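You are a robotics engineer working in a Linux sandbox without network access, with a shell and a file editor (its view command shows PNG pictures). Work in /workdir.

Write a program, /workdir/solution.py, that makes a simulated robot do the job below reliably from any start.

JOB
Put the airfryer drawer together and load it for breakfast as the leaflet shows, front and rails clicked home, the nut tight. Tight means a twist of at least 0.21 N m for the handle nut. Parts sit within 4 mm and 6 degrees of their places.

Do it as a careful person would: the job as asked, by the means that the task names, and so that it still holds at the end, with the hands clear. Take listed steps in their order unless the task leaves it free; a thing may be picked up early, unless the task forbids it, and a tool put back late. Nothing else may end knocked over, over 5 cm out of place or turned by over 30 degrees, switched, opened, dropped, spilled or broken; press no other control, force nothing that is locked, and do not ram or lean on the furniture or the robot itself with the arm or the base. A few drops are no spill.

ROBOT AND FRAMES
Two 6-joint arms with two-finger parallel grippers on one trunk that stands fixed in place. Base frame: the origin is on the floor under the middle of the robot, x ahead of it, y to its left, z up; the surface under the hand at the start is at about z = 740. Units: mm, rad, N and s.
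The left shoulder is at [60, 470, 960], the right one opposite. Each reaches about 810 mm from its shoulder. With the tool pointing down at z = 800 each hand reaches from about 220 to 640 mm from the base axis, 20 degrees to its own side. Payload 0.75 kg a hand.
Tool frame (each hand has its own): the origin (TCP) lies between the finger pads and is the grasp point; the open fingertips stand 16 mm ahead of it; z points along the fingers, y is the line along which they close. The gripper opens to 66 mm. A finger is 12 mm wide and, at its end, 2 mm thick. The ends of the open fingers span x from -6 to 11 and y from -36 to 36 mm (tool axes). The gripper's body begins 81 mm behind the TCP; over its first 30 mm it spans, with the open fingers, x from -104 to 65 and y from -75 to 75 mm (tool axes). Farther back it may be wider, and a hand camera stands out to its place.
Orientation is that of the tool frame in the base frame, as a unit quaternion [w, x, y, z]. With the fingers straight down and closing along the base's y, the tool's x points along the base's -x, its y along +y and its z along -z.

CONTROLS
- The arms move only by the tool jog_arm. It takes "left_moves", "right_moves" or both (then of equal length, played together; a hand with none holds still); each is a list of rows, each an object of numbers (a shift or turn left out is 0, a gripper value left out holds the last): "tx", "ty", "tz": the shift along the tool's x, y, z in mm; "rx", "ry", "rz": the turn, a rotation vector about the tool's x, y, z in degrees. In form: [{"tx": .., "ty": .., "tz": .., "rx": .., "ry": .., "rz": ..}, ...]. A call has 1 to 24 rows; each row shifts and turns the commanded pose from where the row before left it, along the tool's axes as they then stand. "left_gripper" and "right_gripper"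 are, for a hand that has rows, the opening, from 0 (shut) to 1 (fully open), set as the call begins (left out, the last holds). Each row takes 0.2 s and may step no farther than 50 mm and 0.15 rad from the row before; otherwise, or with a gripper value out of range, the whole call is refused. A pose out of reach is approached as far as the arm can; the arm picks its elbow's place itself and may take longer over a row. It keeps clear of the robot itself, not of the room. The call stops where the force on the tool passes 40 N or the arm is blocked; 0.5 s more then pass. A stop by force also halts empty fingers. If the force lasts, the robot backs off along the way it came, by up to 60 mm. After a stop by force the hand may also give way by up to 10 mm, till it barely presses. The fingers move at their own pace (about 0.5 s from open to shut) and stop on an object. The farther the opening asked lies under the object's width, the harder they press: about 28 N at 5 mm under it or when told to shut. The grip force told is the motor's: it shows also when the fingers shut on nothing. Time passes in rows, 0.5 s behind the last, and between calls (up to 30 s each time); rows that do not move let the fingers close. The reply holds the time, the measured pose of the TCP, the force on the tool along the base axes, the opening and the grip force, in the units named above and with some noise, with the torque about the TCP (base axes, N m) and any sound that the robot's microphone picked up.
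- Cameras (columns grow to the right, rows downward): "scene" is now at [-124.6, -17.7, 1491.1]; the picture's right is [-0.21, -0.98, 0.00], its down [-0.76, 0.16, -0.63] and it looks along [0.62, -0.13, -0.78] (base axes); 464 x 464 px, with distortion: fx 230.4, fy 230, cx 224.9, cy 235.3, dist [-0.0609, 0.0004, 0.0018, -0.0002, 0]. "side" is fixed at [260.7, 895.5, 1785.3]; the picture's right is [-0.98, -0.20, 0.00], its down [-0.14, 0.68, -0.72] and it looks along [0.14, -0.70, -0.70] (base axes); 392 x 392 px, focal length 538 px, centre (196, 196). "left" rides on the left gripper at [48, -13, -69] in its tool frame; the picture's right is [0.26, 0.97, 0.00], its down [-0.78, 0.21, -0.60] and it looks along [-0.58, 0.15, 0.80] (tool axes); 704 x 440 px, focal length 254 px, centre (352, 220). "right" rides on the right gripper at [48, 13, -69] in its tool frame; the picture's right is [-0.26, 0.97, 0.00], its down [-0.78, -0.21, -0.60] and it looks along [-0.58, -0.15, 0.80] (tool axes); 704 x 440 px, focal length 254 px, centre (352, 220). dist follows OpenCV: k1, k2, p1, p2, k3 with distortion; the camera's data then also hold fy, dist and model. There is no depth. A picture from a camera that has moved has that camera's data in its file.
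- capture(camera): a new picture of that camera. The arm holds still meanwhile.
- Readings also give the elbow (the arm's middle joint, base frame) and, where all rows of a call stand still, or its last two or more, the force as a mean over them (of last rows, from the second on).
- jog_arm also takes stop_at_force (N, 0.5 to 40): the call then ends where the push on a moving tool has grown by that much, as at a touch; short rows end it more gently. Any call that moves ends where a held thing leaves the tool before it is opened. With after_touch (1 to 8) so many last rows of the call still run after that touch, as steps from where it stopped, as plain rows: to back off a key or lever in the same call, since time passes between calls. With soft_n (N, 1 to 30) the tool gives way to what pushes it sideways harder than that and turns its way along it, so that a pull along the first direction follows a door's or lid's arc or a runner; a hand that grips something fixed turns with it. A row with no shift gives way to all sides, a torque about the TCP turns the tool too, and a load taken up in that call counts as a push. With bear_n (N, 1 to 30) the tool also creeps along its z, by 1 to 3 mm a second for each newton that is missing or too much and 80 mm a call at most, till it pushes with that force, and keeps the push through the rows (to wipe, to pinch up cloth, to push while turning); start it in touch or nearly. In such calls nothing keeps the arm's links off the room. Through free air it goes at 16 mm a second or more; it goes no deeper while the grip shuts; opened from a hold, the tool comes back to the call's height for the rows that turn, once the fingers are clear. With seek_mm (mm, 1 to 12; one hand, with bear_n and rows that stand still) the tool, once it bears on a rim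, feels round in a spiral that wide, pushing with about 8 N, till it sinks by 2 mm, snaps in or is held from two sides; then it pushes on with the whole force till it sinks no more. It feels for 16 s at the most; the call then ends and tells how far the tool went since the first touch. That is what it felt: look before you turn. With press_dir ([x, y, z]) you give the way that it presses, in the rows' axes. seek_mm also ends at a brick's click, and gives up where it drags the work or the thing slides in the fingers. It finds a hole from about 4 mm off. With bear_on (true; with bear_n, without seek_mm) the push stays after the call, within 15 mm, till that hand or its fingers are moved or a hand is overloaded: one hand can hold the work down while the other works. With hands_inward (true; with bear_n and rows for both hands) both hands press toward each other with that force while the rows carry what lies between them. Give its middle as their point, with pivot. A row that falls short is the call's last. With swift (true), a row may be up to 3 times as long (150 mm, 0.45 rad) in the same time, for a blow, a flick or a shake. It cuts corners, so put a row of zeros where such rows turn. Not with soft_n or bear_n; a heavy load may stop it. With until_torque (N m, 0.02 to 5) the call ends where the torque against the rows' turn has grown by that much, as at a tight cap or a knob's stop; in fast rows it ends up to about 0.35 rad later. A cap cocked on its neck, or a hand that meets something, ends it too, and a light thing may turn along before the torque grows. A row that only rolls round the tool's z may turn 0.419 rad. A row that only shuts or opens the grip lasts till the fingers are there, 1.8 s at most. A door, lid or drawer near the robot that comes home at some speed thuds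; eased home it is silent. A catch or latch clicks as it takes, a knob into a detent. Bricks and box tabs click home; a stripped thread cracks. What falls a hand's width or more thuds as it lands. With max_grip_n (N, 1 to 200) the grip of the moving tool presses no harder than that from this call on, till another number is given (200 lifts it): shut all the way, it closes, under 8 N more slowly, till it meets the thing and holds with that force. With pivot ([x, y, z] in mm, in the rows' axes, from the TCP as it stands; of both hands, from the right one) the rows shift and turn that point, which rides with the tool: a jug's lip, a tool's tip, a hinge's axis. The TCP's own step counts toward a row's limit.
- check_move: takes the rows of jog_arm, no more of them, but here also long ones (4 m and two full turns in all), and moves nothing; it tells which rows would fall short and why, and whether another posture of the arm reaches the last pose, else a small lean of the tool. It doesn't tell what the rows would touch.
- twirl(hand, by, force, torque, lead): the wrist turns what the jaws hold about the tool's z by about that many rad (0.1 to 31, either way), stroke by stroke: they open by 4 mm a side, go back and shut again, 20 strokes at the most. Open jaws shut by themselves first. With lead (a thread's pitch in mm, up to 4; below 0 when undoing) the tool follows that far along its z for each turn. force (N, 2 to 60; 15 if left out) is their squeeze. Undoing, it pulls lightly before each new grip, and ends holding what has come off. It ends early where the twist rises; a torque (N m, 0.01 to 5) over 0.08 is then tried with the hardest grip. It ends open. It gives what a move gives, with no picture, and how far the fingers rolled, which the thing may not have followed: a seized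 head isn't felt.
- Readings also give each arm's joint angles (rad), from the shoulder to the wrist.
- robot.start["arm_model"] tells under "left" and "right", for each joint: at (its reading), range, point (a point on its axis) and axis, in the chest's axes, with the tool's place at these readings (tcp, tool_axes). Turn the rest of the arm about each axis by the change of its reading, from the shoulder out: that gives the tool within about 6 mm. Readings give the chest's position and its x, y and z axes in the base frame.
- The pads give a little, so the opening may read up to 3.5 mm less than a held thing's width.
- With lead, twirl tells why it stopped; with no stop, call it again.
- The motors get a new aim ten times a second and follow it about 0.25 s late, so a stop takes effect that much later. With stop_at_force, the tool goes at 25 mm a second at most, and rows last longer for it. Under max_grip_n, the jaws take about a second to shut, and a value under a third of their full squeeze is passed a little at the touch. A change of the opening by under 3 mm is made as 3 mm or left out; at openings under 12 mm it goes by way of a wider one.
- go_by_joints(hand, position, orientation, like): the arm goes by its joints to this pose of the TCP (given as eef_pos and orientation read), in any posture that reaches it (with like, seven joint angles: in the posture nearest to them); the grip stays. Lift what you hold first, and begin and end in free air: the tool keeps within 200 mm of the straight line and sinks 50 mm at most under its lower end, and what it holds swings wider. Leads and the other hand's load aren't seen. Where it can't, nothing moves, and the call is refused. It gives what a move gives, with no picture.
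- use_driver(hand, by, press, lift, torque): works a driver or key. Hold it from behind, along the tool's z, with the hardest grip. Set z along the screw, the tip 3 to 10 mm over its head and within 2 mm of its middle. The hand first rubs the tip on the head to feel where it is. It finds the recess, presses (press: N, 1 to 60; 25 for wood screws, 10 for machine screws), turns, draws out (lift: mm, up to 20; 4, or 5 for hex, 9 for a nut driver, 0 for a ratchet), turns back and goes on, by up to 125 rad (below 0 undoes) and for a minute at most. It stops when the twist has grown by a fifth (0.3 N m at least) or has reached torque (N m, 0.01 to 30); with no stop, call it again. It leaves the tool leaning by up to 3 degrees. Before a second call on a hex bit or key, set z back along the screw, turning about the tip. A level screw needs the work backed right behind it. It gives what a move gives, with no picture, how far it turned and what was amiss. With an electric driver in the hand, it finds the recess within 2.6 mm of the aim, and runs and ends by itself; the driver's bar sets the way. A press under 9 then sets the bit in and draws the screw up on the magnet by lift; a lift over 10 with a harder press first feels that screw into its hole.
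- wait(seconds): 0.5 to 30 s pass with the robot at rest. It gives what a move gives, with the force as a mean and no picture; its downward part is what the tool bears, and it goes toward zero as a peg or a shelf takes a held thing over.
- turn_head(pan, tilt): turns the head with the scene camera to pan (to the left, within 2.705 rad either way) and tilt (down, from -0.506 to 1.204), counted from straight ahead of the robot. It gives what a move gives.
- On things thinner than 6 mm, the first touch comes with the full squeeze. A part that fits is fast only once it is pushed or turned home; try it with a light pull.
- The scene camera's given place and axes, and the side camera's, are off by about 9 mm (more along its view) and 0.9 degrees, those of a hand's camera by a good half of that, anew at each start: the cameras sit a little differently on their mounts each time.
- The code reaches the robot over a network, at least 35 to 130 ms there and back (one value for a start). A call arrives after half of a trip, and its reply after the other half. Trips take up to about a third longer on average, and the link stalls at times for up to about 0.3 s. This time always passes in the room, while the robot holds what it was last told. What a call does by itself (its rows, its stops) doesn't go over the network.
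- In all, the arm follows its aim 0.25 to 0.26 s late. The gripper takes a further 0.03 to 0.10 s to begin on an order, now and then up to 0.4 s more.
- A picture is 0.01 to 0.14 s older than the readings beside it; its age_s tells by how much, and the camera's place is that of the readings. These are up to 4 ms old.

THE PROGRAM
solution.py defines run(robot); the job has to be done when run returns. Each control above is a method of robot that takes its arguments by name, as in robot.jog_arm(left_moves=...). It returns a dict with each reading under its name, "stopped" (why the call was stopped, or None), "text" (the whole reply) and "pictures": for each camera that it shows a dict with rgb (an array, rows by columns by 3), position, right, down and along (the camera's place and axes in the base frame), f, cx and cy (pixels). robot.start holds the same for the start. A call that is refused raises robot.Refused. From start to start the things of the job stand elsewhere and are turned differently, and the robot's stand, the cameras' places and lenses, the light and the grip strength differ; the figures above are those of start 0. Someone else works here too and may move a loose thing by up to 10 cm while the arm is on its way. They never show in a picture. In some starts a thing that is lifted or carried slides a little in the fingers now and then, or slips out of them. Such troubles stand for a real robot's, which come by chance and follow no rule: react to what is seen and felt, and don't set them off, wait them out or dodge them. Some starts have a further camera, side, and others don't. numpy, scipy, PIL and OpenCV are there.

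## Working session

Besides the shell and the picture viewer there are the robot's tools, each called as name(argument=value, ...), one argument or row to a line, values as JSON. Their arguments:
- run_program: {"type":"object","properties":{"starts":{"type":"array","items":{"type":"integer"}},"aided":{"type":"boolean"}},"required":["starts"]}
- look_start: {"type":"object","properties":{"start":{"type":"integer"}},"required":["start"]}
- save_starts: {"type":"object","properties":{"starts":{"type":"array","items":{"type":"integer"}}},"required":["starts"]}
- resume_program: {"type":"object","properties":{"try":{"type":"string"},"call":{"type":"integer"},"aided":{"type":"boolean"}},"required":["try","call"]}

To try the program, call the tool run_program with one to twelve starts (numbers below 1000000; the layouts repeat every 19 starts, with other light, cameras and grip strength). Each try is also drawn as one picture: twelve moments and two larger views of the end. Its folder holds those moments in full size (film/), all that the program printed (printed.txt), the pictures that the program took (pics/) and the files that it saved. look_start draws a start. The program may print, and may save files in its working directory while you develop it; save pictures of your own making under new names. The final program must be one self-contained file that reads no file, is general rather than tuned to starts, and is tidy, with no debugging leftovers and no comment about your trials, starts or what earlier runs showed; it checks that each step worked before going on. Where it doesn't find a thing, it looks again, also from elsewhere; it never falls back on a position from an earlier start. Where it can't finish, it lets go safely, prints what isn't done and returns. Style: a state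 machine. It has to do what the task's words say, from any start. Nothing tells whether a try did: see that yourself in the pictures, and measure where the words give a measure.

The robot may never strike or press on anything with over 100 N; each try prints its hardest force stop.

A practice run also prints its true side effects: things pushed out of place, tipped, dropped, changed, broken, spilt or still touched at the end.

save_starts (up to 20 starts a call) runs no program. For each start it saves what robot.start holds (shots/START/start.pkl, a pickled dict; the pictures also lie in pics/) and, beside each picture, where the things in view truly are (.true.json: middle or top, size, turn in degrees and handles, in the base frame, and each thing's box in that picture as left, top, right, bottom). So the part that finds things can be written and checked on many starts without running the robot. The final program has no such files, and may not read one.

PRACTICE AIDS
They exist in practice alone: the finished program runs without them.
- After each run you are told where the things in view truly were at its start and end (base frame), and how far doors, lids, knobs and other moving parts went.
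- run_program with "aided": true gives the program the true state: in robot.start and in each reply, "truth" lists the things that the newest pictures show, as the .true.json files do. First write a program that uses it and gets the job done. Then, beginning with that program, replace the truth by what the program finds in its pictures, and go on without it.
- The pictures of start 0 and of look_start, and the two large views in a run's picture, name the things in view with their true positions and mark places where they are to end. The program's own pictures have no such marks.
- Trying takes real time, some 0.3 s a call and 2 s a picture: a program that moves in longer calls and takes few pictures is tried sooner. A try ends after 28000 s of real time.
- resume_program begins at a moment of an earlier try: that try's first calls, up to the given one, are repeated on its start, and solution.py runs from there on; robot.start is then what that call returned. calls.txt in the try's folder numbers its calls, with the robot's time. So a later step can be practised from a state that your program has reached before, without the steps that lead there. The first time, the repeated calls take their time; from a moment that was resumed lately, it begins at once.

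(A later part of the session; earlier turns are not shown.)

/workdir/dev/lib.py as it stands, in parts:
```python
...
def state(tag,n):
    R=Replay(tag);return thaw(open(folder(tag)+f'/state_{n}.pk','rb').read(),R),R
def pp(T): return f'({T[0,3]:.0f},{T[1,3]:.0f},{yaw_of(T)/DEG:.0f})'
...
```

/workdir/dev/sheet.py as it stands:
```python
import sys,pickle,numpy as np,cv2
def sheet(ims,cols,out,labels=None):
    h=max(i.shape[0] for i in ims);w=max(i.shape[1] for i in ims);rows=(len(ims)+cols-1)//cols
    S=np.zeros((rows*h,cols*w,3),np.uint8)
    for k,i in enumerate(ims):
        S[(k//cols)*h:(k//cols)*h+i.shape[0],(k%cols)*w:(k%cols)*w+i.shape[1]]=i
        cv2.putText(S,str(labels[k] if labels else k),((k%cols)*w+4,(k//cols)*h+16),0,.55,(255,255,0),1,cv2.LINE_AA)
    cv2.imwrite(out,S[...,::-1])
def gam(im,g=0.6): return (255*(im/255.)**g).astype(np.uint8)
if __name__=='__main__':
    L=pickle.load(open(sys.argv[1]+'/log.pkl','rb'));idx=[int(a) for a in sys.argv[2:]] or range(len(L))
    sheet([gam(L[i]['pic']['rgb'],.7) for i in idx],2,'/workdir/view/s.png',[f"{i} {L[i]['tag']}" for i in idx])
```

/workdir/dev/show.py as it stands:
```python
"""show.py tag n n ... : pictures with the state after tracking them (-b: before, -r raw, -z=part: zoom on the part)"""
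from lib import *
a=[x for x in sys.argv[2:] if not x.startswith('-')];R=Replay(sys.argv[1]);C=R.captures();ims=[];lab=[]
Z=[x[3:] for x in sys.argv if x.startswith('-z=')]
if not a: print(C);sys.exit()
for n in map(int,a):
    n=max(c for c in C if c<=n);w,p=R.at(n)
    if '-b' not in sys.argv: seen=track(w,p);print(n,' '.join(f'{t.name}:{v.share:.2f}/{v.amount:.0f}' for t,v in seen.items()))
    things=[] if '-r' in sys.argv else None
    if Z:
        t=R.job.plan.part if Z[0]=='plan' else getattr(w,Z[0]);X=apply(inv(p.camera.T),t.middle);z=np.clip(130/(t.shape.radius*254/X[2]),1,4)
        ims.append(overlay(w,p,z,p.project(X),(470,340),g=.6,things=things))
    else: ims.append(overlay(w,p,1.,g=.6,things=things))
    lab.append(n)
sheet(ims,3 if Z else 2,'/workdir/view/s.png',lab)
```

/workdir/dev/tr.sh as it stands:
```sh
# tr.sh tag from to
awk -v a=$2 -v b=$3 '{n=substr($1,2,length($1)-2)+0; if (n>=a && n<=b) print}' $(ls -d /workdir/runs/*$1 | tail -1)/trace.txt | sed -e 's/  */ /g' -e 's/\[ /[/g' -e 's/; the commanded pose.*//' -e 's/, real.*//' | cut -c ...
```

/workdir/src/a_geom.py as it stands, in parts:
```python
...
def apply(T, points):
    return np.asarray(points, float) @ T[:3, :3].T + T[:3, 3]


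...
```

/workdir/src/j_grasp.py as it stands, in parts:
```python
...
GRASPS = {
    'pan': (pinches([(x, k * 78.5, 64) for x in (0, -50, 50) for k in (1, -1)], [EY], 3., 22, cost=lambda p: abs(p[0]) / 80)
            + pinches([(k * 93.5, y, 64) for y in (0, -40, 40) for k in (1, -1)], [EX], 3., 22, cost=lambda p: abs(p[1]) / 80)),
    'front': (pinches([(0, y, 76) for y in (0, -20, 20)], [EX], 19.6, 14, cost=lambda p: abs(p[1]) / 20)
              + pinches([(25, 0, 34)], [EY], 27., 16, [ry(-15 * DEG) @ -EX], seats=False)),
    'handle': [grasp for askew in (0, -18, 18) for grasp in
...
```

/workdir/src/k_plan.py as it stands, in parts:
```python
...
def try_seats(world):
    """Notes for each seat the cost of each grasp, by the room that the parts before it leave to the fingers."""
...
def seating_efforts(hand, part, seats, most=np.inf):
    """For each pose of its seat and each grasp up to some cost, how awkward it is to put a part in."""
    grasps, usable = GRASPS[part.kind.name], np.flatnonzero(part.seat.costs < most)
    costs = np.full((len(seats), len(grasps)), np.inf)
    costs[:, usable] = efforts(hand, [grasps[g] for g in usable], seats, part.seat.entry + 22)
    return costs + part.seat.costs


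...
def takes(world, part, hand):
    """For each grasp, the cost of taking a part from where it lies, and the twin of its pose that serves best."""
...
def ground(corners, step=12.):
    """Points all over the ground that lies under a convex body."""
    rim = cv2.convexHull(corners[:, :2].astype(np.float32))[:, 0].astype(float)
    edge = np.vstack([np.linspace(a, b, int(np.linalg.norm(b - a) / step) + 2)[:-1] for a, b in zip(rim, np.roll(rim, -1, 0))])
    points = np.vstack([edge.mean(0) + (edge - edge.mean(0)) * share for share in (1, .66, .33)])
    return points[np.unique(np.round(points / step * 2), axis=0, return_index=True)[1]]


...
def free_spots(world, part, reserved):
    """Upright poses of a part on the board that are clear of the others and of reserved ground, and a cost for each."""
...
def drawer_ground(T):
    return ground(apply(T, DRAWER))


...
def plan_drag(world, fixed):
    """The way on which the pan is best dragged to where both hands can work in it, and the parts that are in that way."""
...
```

```bash
cd /workdir; cat src/c_parts.py src/g_world.py
```

```text
# ---------------------------------------------------------------- the parts, each with its origin at its foot

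TABLE_TOP, BOARD_TOP = 740., 748.
BOARD_HALF = np.array([450., 165.])
RACK_MIDDLE, RACK_HALF, RACK_RISE = np.array([345., 0.]), np.array([83., 40.]), 4.


def pan_shape():
    s = Shape(4.).outline(np.vstack([round_rectangle(94.9 - k, 79.9 - k, 11.5 - k, z)
                                     for k, z in ((5.5, 0), (1.6, 1.6), (0, 5.5), (0, 77.7))]), tone=-1)
    for k in (1, -1):
        s.block(box(-86.5, 86.5, k * 79.5, k * 77.5, 3, 77.6)).block(box(k * 94.5, k * 92.5, -71.5, 71.5, 3, 77.6))
        s.solid(box(105.5, 109.5, k * 28.2, k * 51.8, 9.8, 35.4))
        for j in (1, -1):
            s.block([(j * x, k * y, z) for x, y in ((94.5, 71.5), (91.5, 76.5), (86.5, 79.5), (86.5, 77.5), (92.5, 71.5))
                     for z in (3, 77.6)])
            s.block(box(j * 81.2, j * 84.6, k * 77, k * 80, 77.6, 83))
    return s.block(box(-92.5, 92.5, -77.5, 77.5, 2, 3)).solid(box(93, 118, -62, 62, 0, 9.8), tone=-1).done()


def front_shape():
    s = Shape(4.).solid(box(-9.8, 9.7, -84.95, 84.95, -.3, 83.9), tone=-1).solid(box(9, 37.5, -13.5, 13.5, 22.5, 44), tone=-1)
    s.solid(lathe((2.7, 44), (2.7, 74.3), x=26.4, n=12), crease=0)
    return s.mark([(10, y, z) for y, z in ((-80, 72), (80, 72), (80, 79), (-80, 79))], (1, 0, 0), tone=1).done()


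def handle_shape():
    shaft = np.vstack([round_rectangle(12.3 - k, 8.9 - k, 4.8 - k, x, n=4)[:, [2, 0, 1]] + [0, 0, 8.9]
                       for x, k in ((19.6, 0), (80.6, 0), (84, 1.5), (85.4, 4.5))])
    s = Shape(3.).solid(box(-14.5, 20.3, -13.9, 13.9, 0, 17.6), tone=-1).solid(shaft, tone=-1, crease=0)
    s.mark(ring(3.7, 17.6, n=12), tone=-1).mark(ring(3.7, 0, n=12), -UP, tone=-1)
    return s.mark(rectangle(30.4, 78.35, -7.95, 7.95, 17.9), tone=-1).done()


def nut_shape():
    s = Shape(3.).solid(lathe((14.95, 4.3), (14.95, 14.8))).block(lathe((7, 0), (7, 4.3), n=12))
    return s.mark(ring(3.25, 14.8, n=12), tone=-1).mark(ring(3.2, 0, n=12), -UP, tone=-1).done()


def plate_shape():
    s = Shape(4.).solid(box(-88.05, 88.05, -73.1, 73.1, 12, 15)).solid(box(-4.1, 4.1, -14.3, 14.3, 15, 49.8), tone=-1)
    for i, j in itertools.product((1, -1), repeat=2):
        s.mark(ring(21.5, 15, 45 * i, 36.1 * j)).block(box(78 * i, 82 * i, 63 * j, 67 * j, 0, 12))
    return s.done()


def mould_shape():
    s = Shape(3.).solid(lathe((19.7, 0), (20.45, 20)), seam=20).solid(lathe((20.45, 20), (23.9, 39.4)), seam=20)
    return s.mark(ring(21., 39.5)).done()


def rail_shape():
    s = Shape(3.).solid(box(-80, 80, -5.3, 5.3, 0, 16))
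    for a, b in zip((None, -60, -20, 20, 60), (-60, -20, 20, 60, None)):
        side = [(-80, 16), (-80, 26)] if a is None else [(a + 3, 16), (a + 3, 21), (a + 7, 26)]
        side += [(80, 16), (80, 26)] if b is None else [(b - 3, 16), (b - 3, 21), (b - 7, 26)]
        s.solid([(x, y, z) for x, z in side for y in (-1.9, 1.9)])
    return s.done()


def spit_shape():
    """Unlike the other parts, a spit has its origin in the middle of its sausage. Its axis is y."""
    def along_y(*steps, n):
        return lathe(*steps, n=n)[:, [0, 2, 1]]
    s = Shape(4.).solid(along_y(*[(r, k * y) for k in (1, -1) for r, y in ((4, 56.2), (8.5, 53.3), (11.1, 48.5))], n=20), crease=0)
    return s.solid(along_y((1.5, -91.5), (1.5, 99.5), n=8)).solid(along_y((3.7, -108.5), (3.7, -91.5), n=12), tone=-1).done()


def board_shape():
    """The board, with its origin on its top, and the two bars of the rack for the spits."""
    s = Shape(10.).solid(box(-450, 450, -165, 165, -8, 0), crease=0)
    return s.block(box(261, 429, -78.5, -71.5, 0, 23)).block(box(261, 429, 71.5, 78.5, 0, 23)).done()


def finger_shape(k):
    """The finger on the side k of the tool's y, with the grip shut."""
    def section(z, x0, x1, inner, outer):
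        return [(x, k * y, z) for x in (x0, x1) for y in (inner, outer)]
    s = Shape().block(section(16, -3.4, 6.4, 0, 1.8) + section(-28, -19, 15.3, 4.3, 21))
    s.block(section(-28, -19, 15.3, 4.3, 21) + section(-40, -24, 21, 5, 32) + section(-81, -32, 24, 7, 42))
    return s.done()


def wrist_shape():
    s = Shape(10.).block(box(-104, 65, -75, 75, -111, -81)).block(box(-50, 50, -55, 55, -230, -111))
    return s.block(box(32, 66, -30, 30, -85, -62)).done()


FINGERS = {k: finger_shape(k) for k in (1, -1)}
WRIST = wrist_shape()
FOREARM_SHAPE = Shape(25.).block(box(-38, 38, -38, 38, -30, 320)).done()


def hand_bodies(T, width):
    return [(FINGERS[k], T @ pose((0, k * width / 2, 0))) for k in (1, -1)] + [(WRIST, T)]


# Straight edges of a finger as its camera sees them: two ends, and the way from the dark side to the light one.
FINGER_EDGES = np.array([[(6.4, .05, 16), (-3.4, .05, 16), (0, 0, 1)],
                         [(-4.02, .21, 14), (-19.67, 4.48, -30), (-1, 0, 0)],
                         [(6.86, 2.66, 14), (14.69, 19.72, -25), (1, 0, 0)],
                         [(.78, 2.21, -5), (6.51, 4.86, -33), (1, 0, 0)],
                         [(-1.05, 2.24, -5), (-9.85, 4.59, -30), (-1, 0, 0)]])


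class Kind:
    """What is known beforehand of a kind of part.

    spots are points inside it, which have its colour in any picture; rests are the turns in which it can lie on a
    top, each with the period of its look about the vertical (0 where it is round). Some parts look the same from
    both ends but for a dark patch at one of them: badge holds points on that. Round parts have an axis."""

    def __init__(self, name, shape, spots=(), rests=(), middle=None, badge=None, axis=None):
        self.name, self.shape, self.spots, self.badge = name, shape, np.array(spots, float).reshape(-1, 3), badge
        self.middle, self.axis = shape.centre if middle is None else np.array(middle, float), axis
        self.rests = []
        for R, period in rests:
            foot = R @ self.middle * [1, 1, 0] + UP * (shape.all @ R[2]).min()
            self.rests.append((pose(-foot, R), period * DEG))
        self.period = self.rests[0][1] if rests else 2 * np.pi
        self.twins = [pose(R=rz(a)) for a in np.arange(0, 6.28, self.period or np.pi / 12)]
        self.passable = name in ('front', 'handle', 'rail', 'spit')

    def alike(self, A, B, within=3.):
        """Whether two poses put the part in about the same place."""
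        ends = self.shape.centre + np.eye(3) * self.shape.radius / 3
        return min(np.linalg.norm(apply(A @ twin, ends) - apply(B, ends), axis=1).max() for twin in self.twins) < within


UPRIGHT = np.eye(3)
KINDS = {kind.name: kind for kind in (
    Kind('board', board_shape()),
    Kind('pan', pan_shape(), [(x, y, 30) for x in (-70, 0, 70) for y in (-55, 0, 55)], [(UPRIGHT, 360)], (0, 0, 30),
         np.mgrid[104:115:5, -20:21:5, 10:11].reshape(3, -1).T),
    Kind('front', front_shape(), [(0, y, z) for y in (-65, 0, 65) for z in (15, 55)],
                  [(UPRIGHT, 360), (ry(-90 * DEG), 360), (ry(38.5 * DEG), 360)], (0, 0, 42)),
    Kind('handle', handle_shape(), [(x, 0, 9) for x in (12, 25, 45, 65, 78)], [(UPRIGHT, 360)]),
    Kind('nut', nut_shape(), [(x, y, 9) for x in (-7, 7) for y in (-7, 7)], [(UPRIGHT, 0)], axis=UP),
    Kind('plate', plate_shape(), [(0, y, z) for y in (-7, 7) for z in (28, 40)], [(UPRIGHT, 180)]),
    Kind('mould', mould_shape(), [(x, y, z) for x, y, z in ((0, 0, 8), (12, 0, 30), (-12, 0, 30), (0, 12, 30), (0, -12, 30))],
                  [(UPRIGHT, 0)], axis=UP),
    Kind('rail', rail_shape(), [(x, 0, 9) for x in (-70, -35, 0, 35, 70)], [(UPRIGHT, 180), (rx(90 * DEG), 360)]),
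    Kind('spit', spit_shape(), [(0, y, 0) for y in (-44, -22, 0, 22, 44)], [(UPRIGHT, 360)], (0, 0, 0),
         np.mgrid[0:1, -105:-94:2, 0:1].reshape(3, -1).T, EY))}
# ---------------------------------------------------------------- the world: hands, parts, and looking at them

AIM_PIXEL = np.array([0., -.38, 1.])


class World:
    def __init__(self, robot):
        self.rig, self.known, self.rng = Rig(robot), Filter(), np.random.default_rng(0)
        self.hands = {side: Hand(self.known, arm) for side, arm in self.rig.arms.items()}
        self.scene_camera = None
        self.board, self.pan, self.front, self.handle, self.nut, self.plate = (Thing(self.known, *what) for what in (
            ('board', 'grey'), ('pan', 'dark'), ('front', 'dark'), ('handle', 'slate'), ('nut', 'red'), ('plate', 'black')))
        self.moulds = [Thing(self.known, 'mould', colour) for colour in ('teal', 'teal', 'orange', 'orange')]
        self.rails = [Thing(self.known, 'rail', 'grey') for _ in range(2)]
        self.spits = [Thing(self.known, 'spit', 'pink') for _ in range(4)]
        self.parts = [self.pan, self.front, self.plate, self.nut, *self.moulds, *self.spits, self.handle, *self.rails]
        self.leaflet = [self.front, self.handle, self.nut, self.plate, *self.moulds, *self.rails, *self.spits]
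        self.front.seat = Seat(self.pan, (107.5, 0, 10), 25.4, 18., push=16., feel=4., aside=12.)
        self.handle.seat = Seat(self.front, (26.4, 0, 45), 30., 4.5, feel=5., aside=10., over=10.)
        self.nut.seat = Seat(self.front, (26.4, 0, 69), 6.5, 3.7, feel=6., aside=10., over=10.)
        self.plate.seat = Seat(self.pan, (0, 0, 3.6), 68., 6., play=2.)
        for mould, (x, y) in zip(self.moulds, ((-45, 36), (45, -36), (45, 36), (-45, -36))):
            mould.seat = Seat(self.plate, (x, y, 0), 15., 6.)
        for rail, y in zip(self.rails, (78.5, -78.5)):
            rail.seat = Seat(self.pan, (0, y, 65.6), 17.4, 8., push=19., feel=3.)
        for spit, x in zip(self.spits, (-60, -20, 20, 60)):
            spit.seat = Seat(self.pan, (x, -.5, 83.3), 10., 4.5)
        self.nut_tight = False

    @property
    def things(self):
        return [thing for thing in [self.board] + self.parts if thing.found]

    def other(self, hand):
        return self.hands['left' if hand.arm.side == 'right' else 'right']

    def share_out(self):
        """Of two loose parts that are alike, the one more to the left gets the seat that is more to the left."""
        for a, b in (self.moulds[:2], self.moulds[2:], self.rails):
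            crossed = (a.middle[1] - b.middle[1]) * (a.seat.T[1, 3] - b.seat.T[1, 3]) < 0
            if crossed and all(part.found and part.parent is None and not part.misses for part in (a, b)):
                i, j = self.leaflet.index(a), self.leaflet.index(b)
                self.leaflet[i], self.leaflet[j], a.seat, b.seat = b, a, b.seat, a.seat

    # room

    def obstacles(self, but=(), hands=None):
        """Shapes and poses of all that is known, but for some things or hands and what rides on them."""
        bodies = [(thing.shape, thing.T) for thing in self.things if not any(thing is one or thing.rides_on(one) for one in but)]
        return bodies + [body for hand in (self.hands.values() if hands is None else hands) if hand not in but for body in hand.bodies()]

    def room(self, bodies, obstacles, enough=30., need=-np.inf):
        """How far bodies keep from obstacles, the table and what stands behind the board."""
        corners = np.vstack([apply(T, shape.all) for shape, T in bodies])
        least = min(enough, corners[:, 2].min() - TABLE_TOP)
        if self.board.found:
            behind = apply(inv(self.board.T), corners)
            least = min(least, np.min(BOARD_HALF[1] + 95 + .3 * behind[:, 2] - behind[:, 1]))
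        return least_gap(bodies, obstacles, least, need)

    def clear(self, bodies, obstacles, need):
        return self.room(bodies, obstacles, need, need) >= need

    # pictures

    def take(self, hand=None):
        """A picture from a hand's camera, or from the head's."""
        name = hand.arm.side if hand else 'scene'
        data = self.rig.call('capture', camera=name)['pictures'][name]
        C = pose(data['position'], square_up(np.c_[data['right'], data['down'], data['along']]))
        if hand:
            hand.see(C)
        elif self.scene_camera is None:
            self.scene_camera = Camera(self.known, C, spread(9., .8))
        for each in self.hands.values():
            each.catch_up()
        camera = hand.camera if hand else self.scene_camera
        camera.picture = Picture(data, camera)
        return camera.picture

    def in_view(self, picture, thing):
        """The edges of a thing that a picture should show."""
        C, T = picture.camera.T, thing.T
        edges = edges_of(thing.shape, apply(inv(T), C[:3, 3]), picture.focal[0])
        X = apply(inv(C) @ T, edges.point)
        edges = edges.pick((X[:, 2] > 25) & picture.within(picture.project(X)))
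        blinds = [(other.shape, other.T, -.25) for other in self.things if other is not thing]
        for hand in self.hands.values():
            blinds += [(shape, B, 1.) for shape, B in hand.bodies()[:2 if picture.camera is hand.camera else 4]]
        for shape, B, margin in blinds:
            if len(edges):
                edges = edges.pick(~shape.hides(apply(inv(B), C[:3, 3]), apply(inv(B) @ T, edges.point), margin))
        return edges.thinned(260) if len(edges) else edges

    def views(self, hand, target, distance, heights=(90, 75, 60), rolls=range(0, 360, 20)):
        """Poses of the tool from which its camera has target clear of the fingers, with their joint angles."""
        aim = unit(hand.camera.local[:3, :3] @ AIM_PIXEL)
        side = unit(np.cross(aim, UP))
        for height in heights:
            for bearing in range(0, 360, 30) if height < 90 else (0,):
                out = rz(bearing * DEG) @ ry(-height * DEG)[:, 0]
                level = rz(bearing * DEG)[:, 1]
                R0 = np.c_[-out, level, np.cross(-out, level)] @ np.c_[aim, side, np.cross(aim, side)].T
                for roll in rolls:
                    R = rot(out * roll * DEG) @ R0
                    T = pose(target + out * distance - R @ hand.camera.local[:3, 3], R)
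                    q = hand.joints_for(T)
                    if hand.arm.reaches(T, q, 8):
                        yield T, q, (height, bearing)
```

```bash
cd /workdir/dev; export OMP_NUM_THREADS=1 OPENBLAS_NUM_THREADS=1 PYTHONPATH=.:$PYTHONPATH; python3 show.py 047_start301 168 189 191 206 208 237; cat > tmp.py <<'E'
from lib import *
for n in (165,182,185,201,206,237,253,256,270,368,385,389,401,404,418,421,434,437):
    job,R=state('047_start301',n);w=job.world
    print(n,'pan',pp(w.pan.T),'front',pp(w.front.T),w.front.found,'board',pp(w.board.T),'way',pp(job.way[0]),pp(job.way[-1]),len(job.way),[t.name for t in job.fixed])
E
python3 tmp.py
```

```text
168 board:0.86/27 pan:0.78/65 front:0.80/49 spit:0.84/8 spit:0.81/11 spit:0.85/8 spit:0.85/8
189 board:0.83/36 pan:0.59/110 front:0.76/37 plate:0.76/47 spit:0.81/16 spit:0.73/15 spit:0.76/17 spit:0.82/17 handle:0.75/37 rail:0.79/10
191 board:0.80/21 pan:0.74/94 front:0.80/32 plate:0.76/28 spit:0.81/10 spit:0.77/13 spit:0.77/13 spit:0.78/13 handle:0.81/20
206 board:0.63/35 pan:0.61/87 front:0.11/80 nut:0.37/9 spit:0.73/17 spit:0.23/14 spit:0.70/15 spit:0.74/17 handle:0.42/31
208 board:0.59/48 pan:0.29/57 front:0.10/98 nut:0.57/12 spit:0.76/33 spit:0.18/38 spit:0.78/37 spit:0.79/35 handle:0.31/27
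237 board:0.74/71 pan:0.81/45 front:0.69/89 plate:0.86/8 nut:0.85/10 spit:0.37/33 spit:0.81/39 spit:0.81/39 spit:0.81/38 handle:0.56/14
165 pan (629,143,-88) front (536,-97,166) True board (498,81,-89) way (629,142,-88) (369,22,-103) 18 ['board', 'front']
182 pan (372,26,-102) front (536,-97,-130) True board (498,81,-89) way (629,143,-88) (369,23,-103) 18 ['board', 'front']
185 pan (376,33,-102) front (536,-97,-133) True board (498,81,-89) way (629,143,-88) (369,23,-103) 18 ['board', 'front']
201 pan (359,-63,93) front (536,-97,-103) True board (498,81,-89) way (376,33,-102) (356,-67,93) 17 ['board', 'front']
206 pan (361,-55,102) front (536,-97,-103) True board (498,81,-89) way (376,33,-102) (356,-67,93) 17 ['board', 'front']
237 pan (384,-5,102) front (568,-153,-50) True board (498,80,-89) way (376,33,-102) (356,-67,93) 17 ['board', 'front']
253 pan (436,4,175) front (568,-154,-48) True board (498,80,-89) way (384,-5,102) (444,35,177) 6 ['board', 'front']
256 pan (428,5,163) front (568,-154,-48) True board (498,80,-89) way (384,-5,102) (444,35,177) 6 ['board', 'front']
270 pan (433,25,175) front (568,-154,-49) True board (498,80,-89) way (428,5,163) (448,45,178) 3 ['board', 'front']
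368 pan (429,11,164) front (593,-154,-103) True board (498,80,-88) way (428,5,163) (448,45,178) 3 ['board', 'front']
385 pan (429,44,178) front (593,-154,-106) True board (498,80,-88) way (429,11,164) (429,51,179) 3 ['board', 'front']
389 pan (427,27,168) front (593,-154,-105) True board (498,80,-88) way (429,11,164) (429,51,179) 3 ['board', 'front']
401 pan (446,23,-178) front (593,-154,-106) True board (498,80,-88) way (427,27,168) (447,27,-177) 2 ['board', 'front']
404 pan (424,29,168) front (593,-154,-104) True board (498,80,-88) way (427,27,168) (447,27,-177) 2 ['board', 'front']
418 pan (444,24,-177) front (593,-154,-115) True board (498,79,-88) way (424,29,168) (444,29,-177) 2 ['board', 'front']
421 pan (423,30,170) front (593,-154,-113) True board (498,79,-88) way (424,29,168) (444,29,-177) 2 ['board', 'front']
434 pan (444,25,-175) front (593,-154,-116) True board (498,79,-88) way (423,30,170) (443,30,-175) 2 ['board', 'front']
437 pan (423,29,170) front (593,-154,-107) True board (498,79,-88) way (423,30,170) (443,30,-175) 2 ['board', 'front']
```

View /workdir/view/s.png

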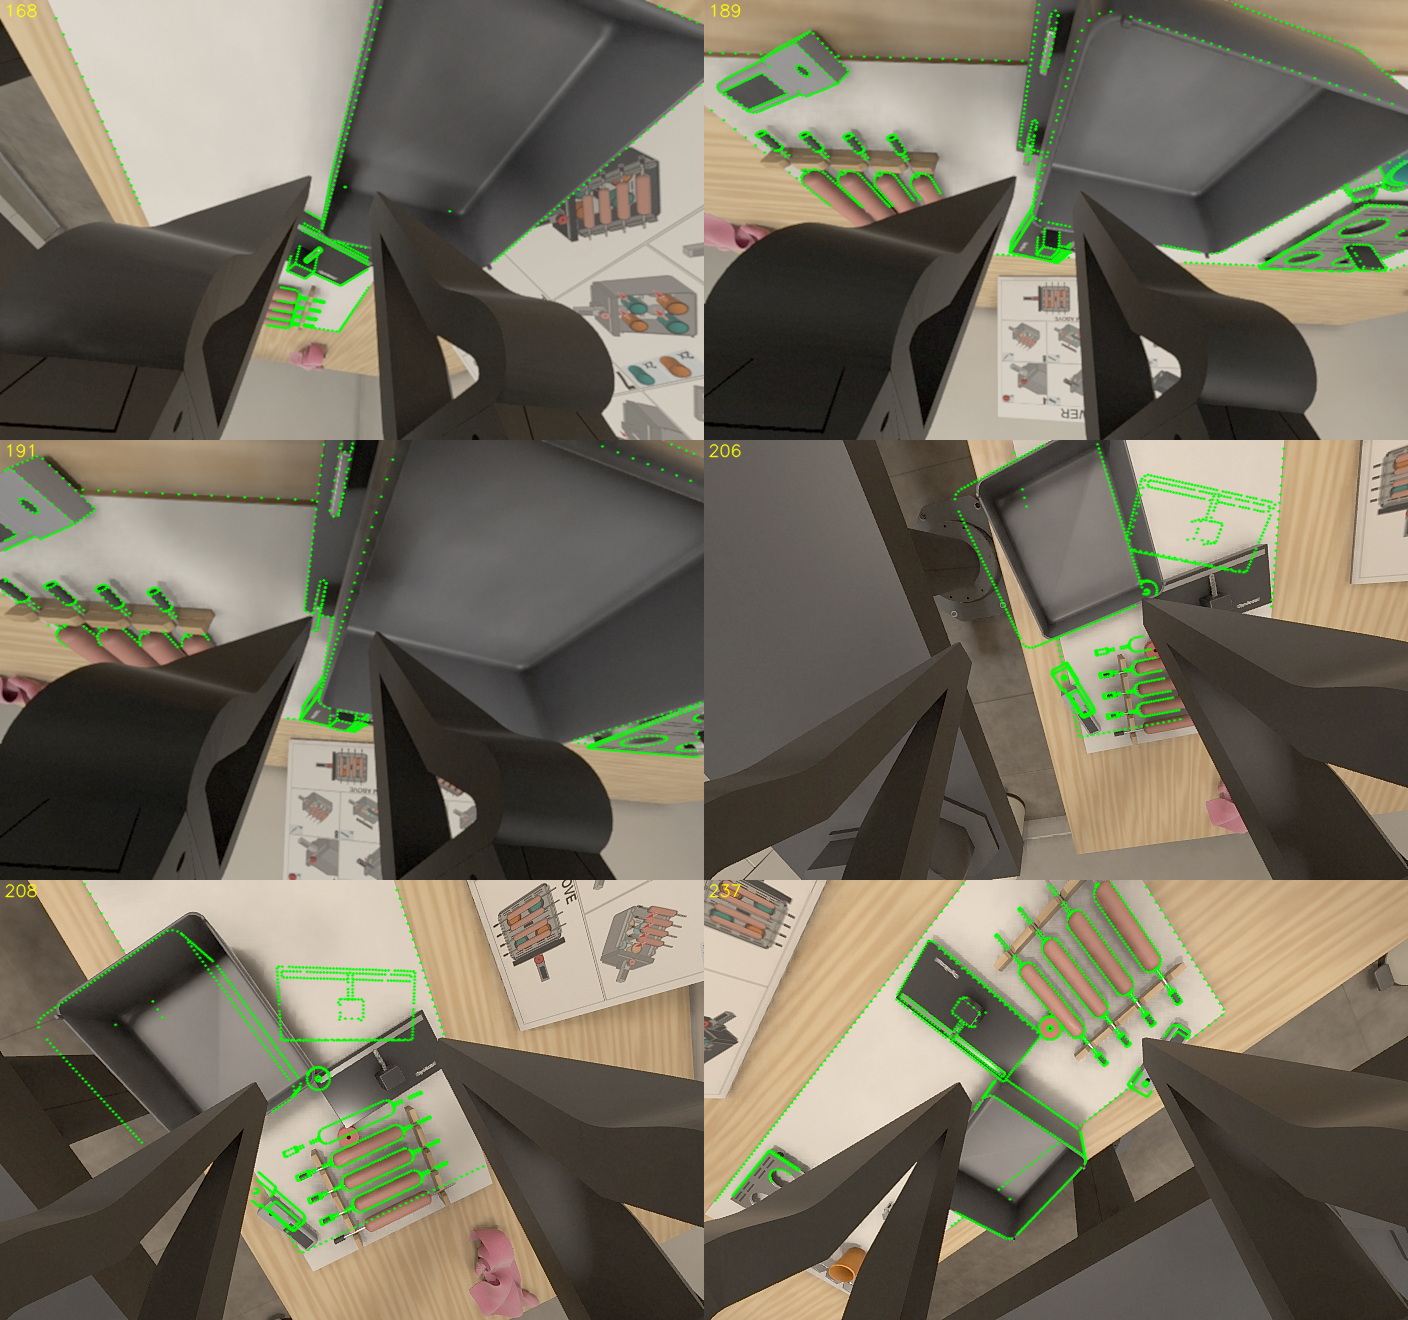

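```bash
cd /workdir/dev; export OMP_NUM_THREADS=1 OPENBLAS_NUM_THREADS=1 PYTHONPATH=.:$PYTHONPATH; sh tr.sh 047_start311 0 730 130 | grep -v "look\|sink\|firm" | head -60; cat > tmp.py <<'E'
from lib import *
job,R=state('047_start301',33);w=job.world;try_seats(w)
way,bl=plan_drag(w,[w.board]);print([b.name for b in bl],pp(way[-1]))
f=w.front;print(f.T,f.middle)
for h in w.hands.values():
    c,tw=takes(w,f,h);print(h.arm.side,[(GRASPS['front'][k].tilt,GRASPS['front'][k].point[0],round(c[k],1)) for k in np.flatnonzero(np.isfinite(c))])
reserved = np.vstack([ground(apply(T, w.pan.shape.all), 25) for T in way] + [drawer_ground(way[-1])])
s,c=free_spots(w,f,reserved);print(len(s),c[:5],[pp(T) for T in s[:8]])
job,R=state('047_start311',639);w=job.world;try_seats(w)
f=w.plate;print(pp(f.T),f.found)
for h in w.hands.values():
    c,tw=takes(w,f,h);print(h.arm.side,[(GRASPS['plate'][k].tilt,GRASPS['plate'][k].width,round(c[k],1)) for k in np.flatnonzero(np.isfinite(c))])
    c=seating_efforts(h,f,[f.seat.T])[0];print('  seat',[(GRASPS['plate'][k].tilt,GRASPS['plate'][k].width,round(c[k],1)) for k in np.flatnonzero(np.isfinite(c))])
s,c=free_spots(w,f,drawer_ground(w.pan.T));print(len(s),c[:5],[pp(T) for T in s[:8]])
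E
python3 tmp.py
```

```text
[0] == get_ready (0 s
[13] == survey (23 s
[35] == find_ledge (96 s
[35] == arrange (96 s
[35] == fetch rail cost 4.1 left tilt -30 at [40. 0. 11.] to [439.9 229.2] (96 s
[50] closed 9.7 [-1.5 -0. 0. ] rot[-0. -0.3 0. ]
[52] == set_down rail (135 s
[61] == arrange (152 s
[61] == fetch rail cost 5.8 right tilt 20 at [40. -2.5 13. ] > 0 to [523.8 189.8] (152 s
[71] closed 25.1 [-1.1 -0. -0.5] rot[-0. -0.2 -0. ]
[73] == hand_over rail (177 s
[87] closed 10.0 [-1.8 -0. -0.5] rot[-0. -0.2 0. ]
[91] == set_down rail (210 s
[99] == arrange (224 s
[99] == drag (224 s
[112] closed 2.7 [-0.4 -0. 0.4] rot[-0. -0. 0.]
[117] == search pan (270 s
[120] == arrange (275 s
[120] == drag (275 s
[132] closed 2.7 [0. -0. 0.2] rot[-0. 0. -0.]
[135] == search pan (303 s
[138] == arrange (307 s
[138] == fetch front cost 1.9 right tilt 0 at [0. 0. 76.] final (307 s
[151] closed 19.4 [-0.2 -0. 0.1] rot[-0. -0.1 0. ]
[153] == fit_in front (333 s
[159] == insert (346 s
[184] == push_home (369 s
[185] jog_arm: None snap
[188] == release (373 s
[190] == check (378 s
[192] sits front [-0.3 -1.1 0.7] rot[0.3 0.1 -0.3]
[192] == fetch handle cost 0.1 right tilt 0 at [32. 0. 9.] final (378 s
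[204] closed 24.0 [-0.4 -0. -0.3] rot[-0. -0.1 -0. ]
[206] == fit_in handle (406 s
[208] vagueness 5.28
[212] == insert (418 s
[235] == release (438 s
[237] == check (443 s
[239] sits handle [-1.1 0.8 2.1] rot[-0.1 5.7 0.5]
[239] == fetch nut cost 0.1 right tilt 0 at [0. 0. 10.] final (443 s
[252] closed 28.1 [-0.8 -0. -0.2] rot[-0. -0. -0.]
[254] == fit_in nut (472 s
[257] vagueness 2.53
[260] == insert (484 s
[275] == release (497 s
[277] == check (502 s
[279] sits nut [-0.1 -0. 0.4] rot[-1.4 -1. 0. ]
[279] == reach_nut (502 s
[499] jog_arm: stopped in row 14 (right hand): the torque grew by the amount asked
[509] jog_arm: stopped in row 7 (right hand): the torque grew by the amount asked
[520] jog_arm: stopped in row 7 (right hand): the torque grew by the amount asked
[531] jog_arm: stopped in row 7 (right hand): the torque grew by the amount asked
[541] jog_arm: stopped in row 7 (right hand): the torque grew by the amount asked
[546] jog_arm: stopped in row 7 (right hand): the torque grew by the amount asked
[562] jog_arm: stopped in row 8 (right hand): the torque grew by the amount asked
[567] jog_arm: stopped in row 8 (right hand): the torque grew by the amount asked
[577] jog_arm: stopped in row 8 (right hand): the torque grew by the amount asked
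[586] jog_arm: stopped in row 8 (right hand): the torque grew by the amount asked
[593] jog_arm: stopped in row 8 (right hand): the torque grew by the amount asked
[599] jog_arm: stopped in row 8 (right hand): the torque grew by the amount asked
['front', 'rail', 'rail'] (449,22,168)
[[  0.     0.93   0.37 536.01]
 [ -0.    -0.37   0.93 -97.15]
 [  1.    -0.    -0.   757.65]
 [  0.     0.     0.     1.  ]] [551.52 -58.12 757.61]
left []
right [(40, np.float64(25.0), np.float64(0.4)), (50, np.float64(25.0), np.float64(0.2)), (-50, np.float64(25.0), np.float64(0.1)), (-40, np.float64(25.0), np.float64(0.1))]
18 [0.81 1.04 1.12 1.15 1.65] ['(623,-91,4)', '(622,-100,-171)', '(436,-146,92)', '(559,-112,-68)', '(585,-103,-56)', '(494,-110,-90)', '(438,-131,102)', '(580,-130,105)']
(626,115,74) True
left [(-50, 7.8, np.float64(0.5)), (-40, 7.8, np.float64(0.1)), (30, 7.8, np.float64(1.2)), (40, 7.8, np.float64(0.4)), (-50, 7.8, np.float64(0.5)), (-40, 7.8, np.float64(0.1)), (30, 7.8, np.float64(1.2)), (40, 7.8, np.float64(0.4))]
  seat [(-20, 29.2, np.float64(1.6)), (20, 29.2, np.float64(2.3)), (30, 29.2, np.float64(1.8)), (40, 29.2, np.float64(3.2))]
right []
  seat [(0, 7.8, np.float64(1.1)), (10, 7.8, np.float64(0.8)), (20, 7.8, np.float64(0.9)), (30, 7.8, np.float64(1.1)), (40, 7.8, np.float64(2.4)), (-30, 7.8, np.float64(1.8)), (-20, 7.8, np.float64(0.3)), (-10, 7.8, np.float64(0.1)), (0, 7.8, np.float64(0.3)), (-10, 29.2, np.float64(2.0)), (0, 29.2, np.float64(0.8)), (10, 29.2, np.float64(0.6)), (-20, 29.2, np.float64(0.7)), (-10, 29.2, np.float64(0.5)), (0, 29.2, np.float64(0.6))]
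0 [] []
```

```bash
cd /workdir/dev; cat plan0.py pall.sh lay.py; sh tr.sh 047_start311 630 730 130 | grep -v "look\|sink\|firm" | head -20
```

```text
"""plans the whole job on the true layouts, without the robot"""
from lib import *
from lay import layout
R=Replay('024_start14')
def true_world(s):
    w=World(R);L=layout(s)
    for h in w.hands.values(): h.arm.q=h.arm.solve(pose((450,-430*h.arm.sign,1150),ry(-80*DEG)@DOWN))
    for t in [w.board]+w.parts:
        x=[o for o in L if o['name']==TN[t.name]][0];L.remove(x);Rm=rz(x['yaw']*DEG);c=np.array(x['centre'],float)
        if t is w.board: t.put(pose((*c[:2],748),Rm),np.zeros(6));continue
        rest=t.kind.rests[int(x['tilt']>45)][0]
        if t is w.front and x['tilt']>45: Rm=Rm
        T=pose(R=Rm)@rest;cc=apply(T,t.shape.centre);m=apply(T,t.kind.middle);p=c-cc+m
        T=on_top(w,t.kind,rest,np.array([p[0]]),np.array([p[1]]),np.array([x['yaw']*DEG]))[0]
        t.put(T,np.zeros(6));t.best=Sighting(.8,50)
    if not COSTS: t0=time.time();try_seats(w);COSTS.extend(p.seat.costs for p in w.leaflet);print(round(time.time()-t0,1),[(p.name,int(np.isfinite(p.seat.costs).sum()),round(float(p.seat.costs.min()),1)) for p in w.leaflet])
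    for p,c in zip(w.leaflet,COSTS): p.seat.costs=c
    return w
COSTS=[]
def pp(T): return f'({T[0,3]:.0f},{T[1,3]:.0f},{yaw_of(T)/DEG:.0f})'
def tell(p): return f"{p.part.name} {p.cost:.1f} {p.hand.arm.side[0]}{p.grasp.tilt}"+(f">{p.second.tilt}" if p.second else '')+('' if p.final else pp(p.target))
def draw(w,im=None,col=None):
    if im is None: im=np.full((330,620,3),255,np.uint8)
    for t in w.things:
        c=apply(t.T,t.shape.all)[:,:2];h=cv2.convexHull(np.c_[310-c[:,1]*.5,400-c[:,0]*.5].astype(np.int32));cv2.polylines(im,[h],True,col or (190,190,190),1)
    return im
ims=[]
for s in map(int,sys.argv[1:] if __name__=="__main__" else []):
    w=true_world(s);t0=time.time();out=[];im=draw(w);fixed=[w.board]
    try:
      for it in range(12):
        way,block=plan_drag(w,fixed)
        if block:
            p=plan_clearing(w,block[0],way)
            if not p: out.append('NO ASIDE '+str([b.name for b in block]));fixed.append(block[0]);continue
            out.append(tell(p));p.part.put(p.target,np.zeros(6))
        elif len(way)>1:
            h,g,part=plan_pull(w,way);out.append(f'pull {h.arm.side[0]}{g.tilt} {pp(way[0])}>{pp(part[-1])}{"" if len(part)==len(way)-1 else "..."}');w.pan.put(part[-1],np.zeros(6))
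        else: break
      draw(w,im,(0,0,255));t1=time.time()
      for part in w.leaflet:
        for it in range(3):
            p=plan_fitting(w,part)
            if not p: out.append('NO PLAN '+part.name);break
            out.append(tell(p))
            if p.final: break
            part.put(p.target,np.zeros(6));part.detours+=1
        part.put(part.seat.local,np.zeros(6),part.seat.base);part.seated=True
    except Trouble as e: out.append(str(e))
    cv2.putText(im,str(s),(5,20),0,.7,(0,0,0),2);ims.append(im)
    print(s,f'{t1-t0:.0f}+{time.time()-t1:.0f}s',' | '.join(out).replace('orange mould','om').replace('teal mould','tm'),flush=True)
if ims: sheet(ims,2,'/workdir/view/s.png')
export OMP_NUM_THREADS=1 OPENBLAS_NUM_THREADS=1; (python3 plan0.py 0 1 2 3 4 5 6 7 8 9 > /tmp/a.txt; cp ../view/s.png ../view/s1.png) & sleep 5; python3 plan0.py 10 11 12 13 14 15 16 17 18 > /tmp/b.txt; wait; cat /tmp/a.txt; tail -n +2 /tmp/b.txt
from lib import *
def layout(s):
    T=truth_of(s);out=[]
    for t in T:
        if not any(o['name']==t['name'] and np.linalg.norm(np.subtract(o['centre'],t['centre']))<3 for o in out): out.append(t)
    return out
if __name__=='__main__':
  ims=[]
  for s in range(19):
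    im=np.full((330,620,3),255,np.uint8);f=.5
    P=lambda x,y:(int(310-y*f),int(400-x*f))
    for sy in(470,-470):
        for r,c in((585,(200,200,200)),(700,(225,225,225))): cv2.circle(im,P(60,sy),int(r*f),c,1)
    for t in layout(s):
        c=t['centre'];a,b=t['size'][:2];R=rz(t['yaw']*DEG)[:2,:2]
        if t['name']=='notched rail' and t['tilt']>45: b=26
        if t['name']=='drawer front' and t['tilt']>45: a=84
        pts=np.array([(-a,-b),(a,-b),(a,b),(-a,b)])/2@R.T+c[:2]
        col={'teal':(0,150,150),'orange':(255,130,0),'handle':(255,0,0),'sausage':(255,130,150),'notched':(0,0,255),'crisper':(0,160,0)}.get(t['name'].split()[0],(0,0,0))
        if 'mould' in t['name']: cv2.circle(im,P(*c[:2]),12,col,1+(t['tilt']>8))
        else: cv2.polylines(im,[np.array([P(*p) for p in pts])],True,col,1+(t['tilt']>45))
        if t['name'] in('fryer pan','drawer front','drawer handle'): cv2.arrowedLine(im,P(*c[:2]),P(*(c[:2]+R[:,0]*a/2)),col,1)
    cv2.putText(im,str(s),(5,20),0,.7,(0,0,0),2);ims.append(im)
  ims.append(ims[0]*0+255)
  for k in (0,1):
    A=ims[10*k:10*k+10];cv2.imwrite(f'/workdir/view/lay{k}.png',np.vstack([np.hstack(A[2*i:2*i+2]) for i in range(5)])[...,::-1])
[631] == set_down rail (1149 s
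[639] !! decide: there is no way to put the plate in
[639] == recover (1160 s
[640] == arrange (1164 s
[640] == drag (1164 s
[651] closed 2.7 [-0.5 0. -0.5] rot[0. -0.1 -0. ]
[654] == search pan (1194 s
[657] == arrange (1199 s
[657] == drag (1199 s
[666] closed 2.7 [-0.6 -0. 0.2] rot[-0. -0.2 0. ]
[669] == search pan (1220 s
[672] == arrange (1225 s
[672] == drag (1225 s
[688] closed 3.0 [0.1 0. -0.6] rot[0. -0. -0.]
[691] == search pan (1268 s
[696] == arrange (1282 s
[696] == drag (1282 s
[711] closed 2.7 [-1.1 -0. -1.3] rot[-0. -0.2 0. ]
[714] == search pan (1320 s
[719] == arrange (1334 s
```

```bash
cd /workdir/dev; export OMP_NUM_THREADS=1 OPENBLAS_NUM_THREADS=1 PYTHONPATH=.:$PYTHONPATH; python3 lay.py; python3 -c "
import cv2,numpy as np
a=cv2.imread('../view/lay0.png');b=cv2.imread('../view/lay1.png');cv2.imwrite('../view/s.png',cv2.resize(np.hstack([a,b]),None,fx=.7,fy=.7,interpolation=cv2.INTER_AREA))"; sh tr.sh 047_start311 600 640 130 | grep "==" 
```

```text
[618] == fetch rail cost 2.7 left tilt 0 at [0. 0. 11.] to [400.2 222.9] (1123 s
[631] == set_down rail (1149 s
[639] == recover (1160 s
[640] == arrange (1164 s
[640] == drag (1164 s
```

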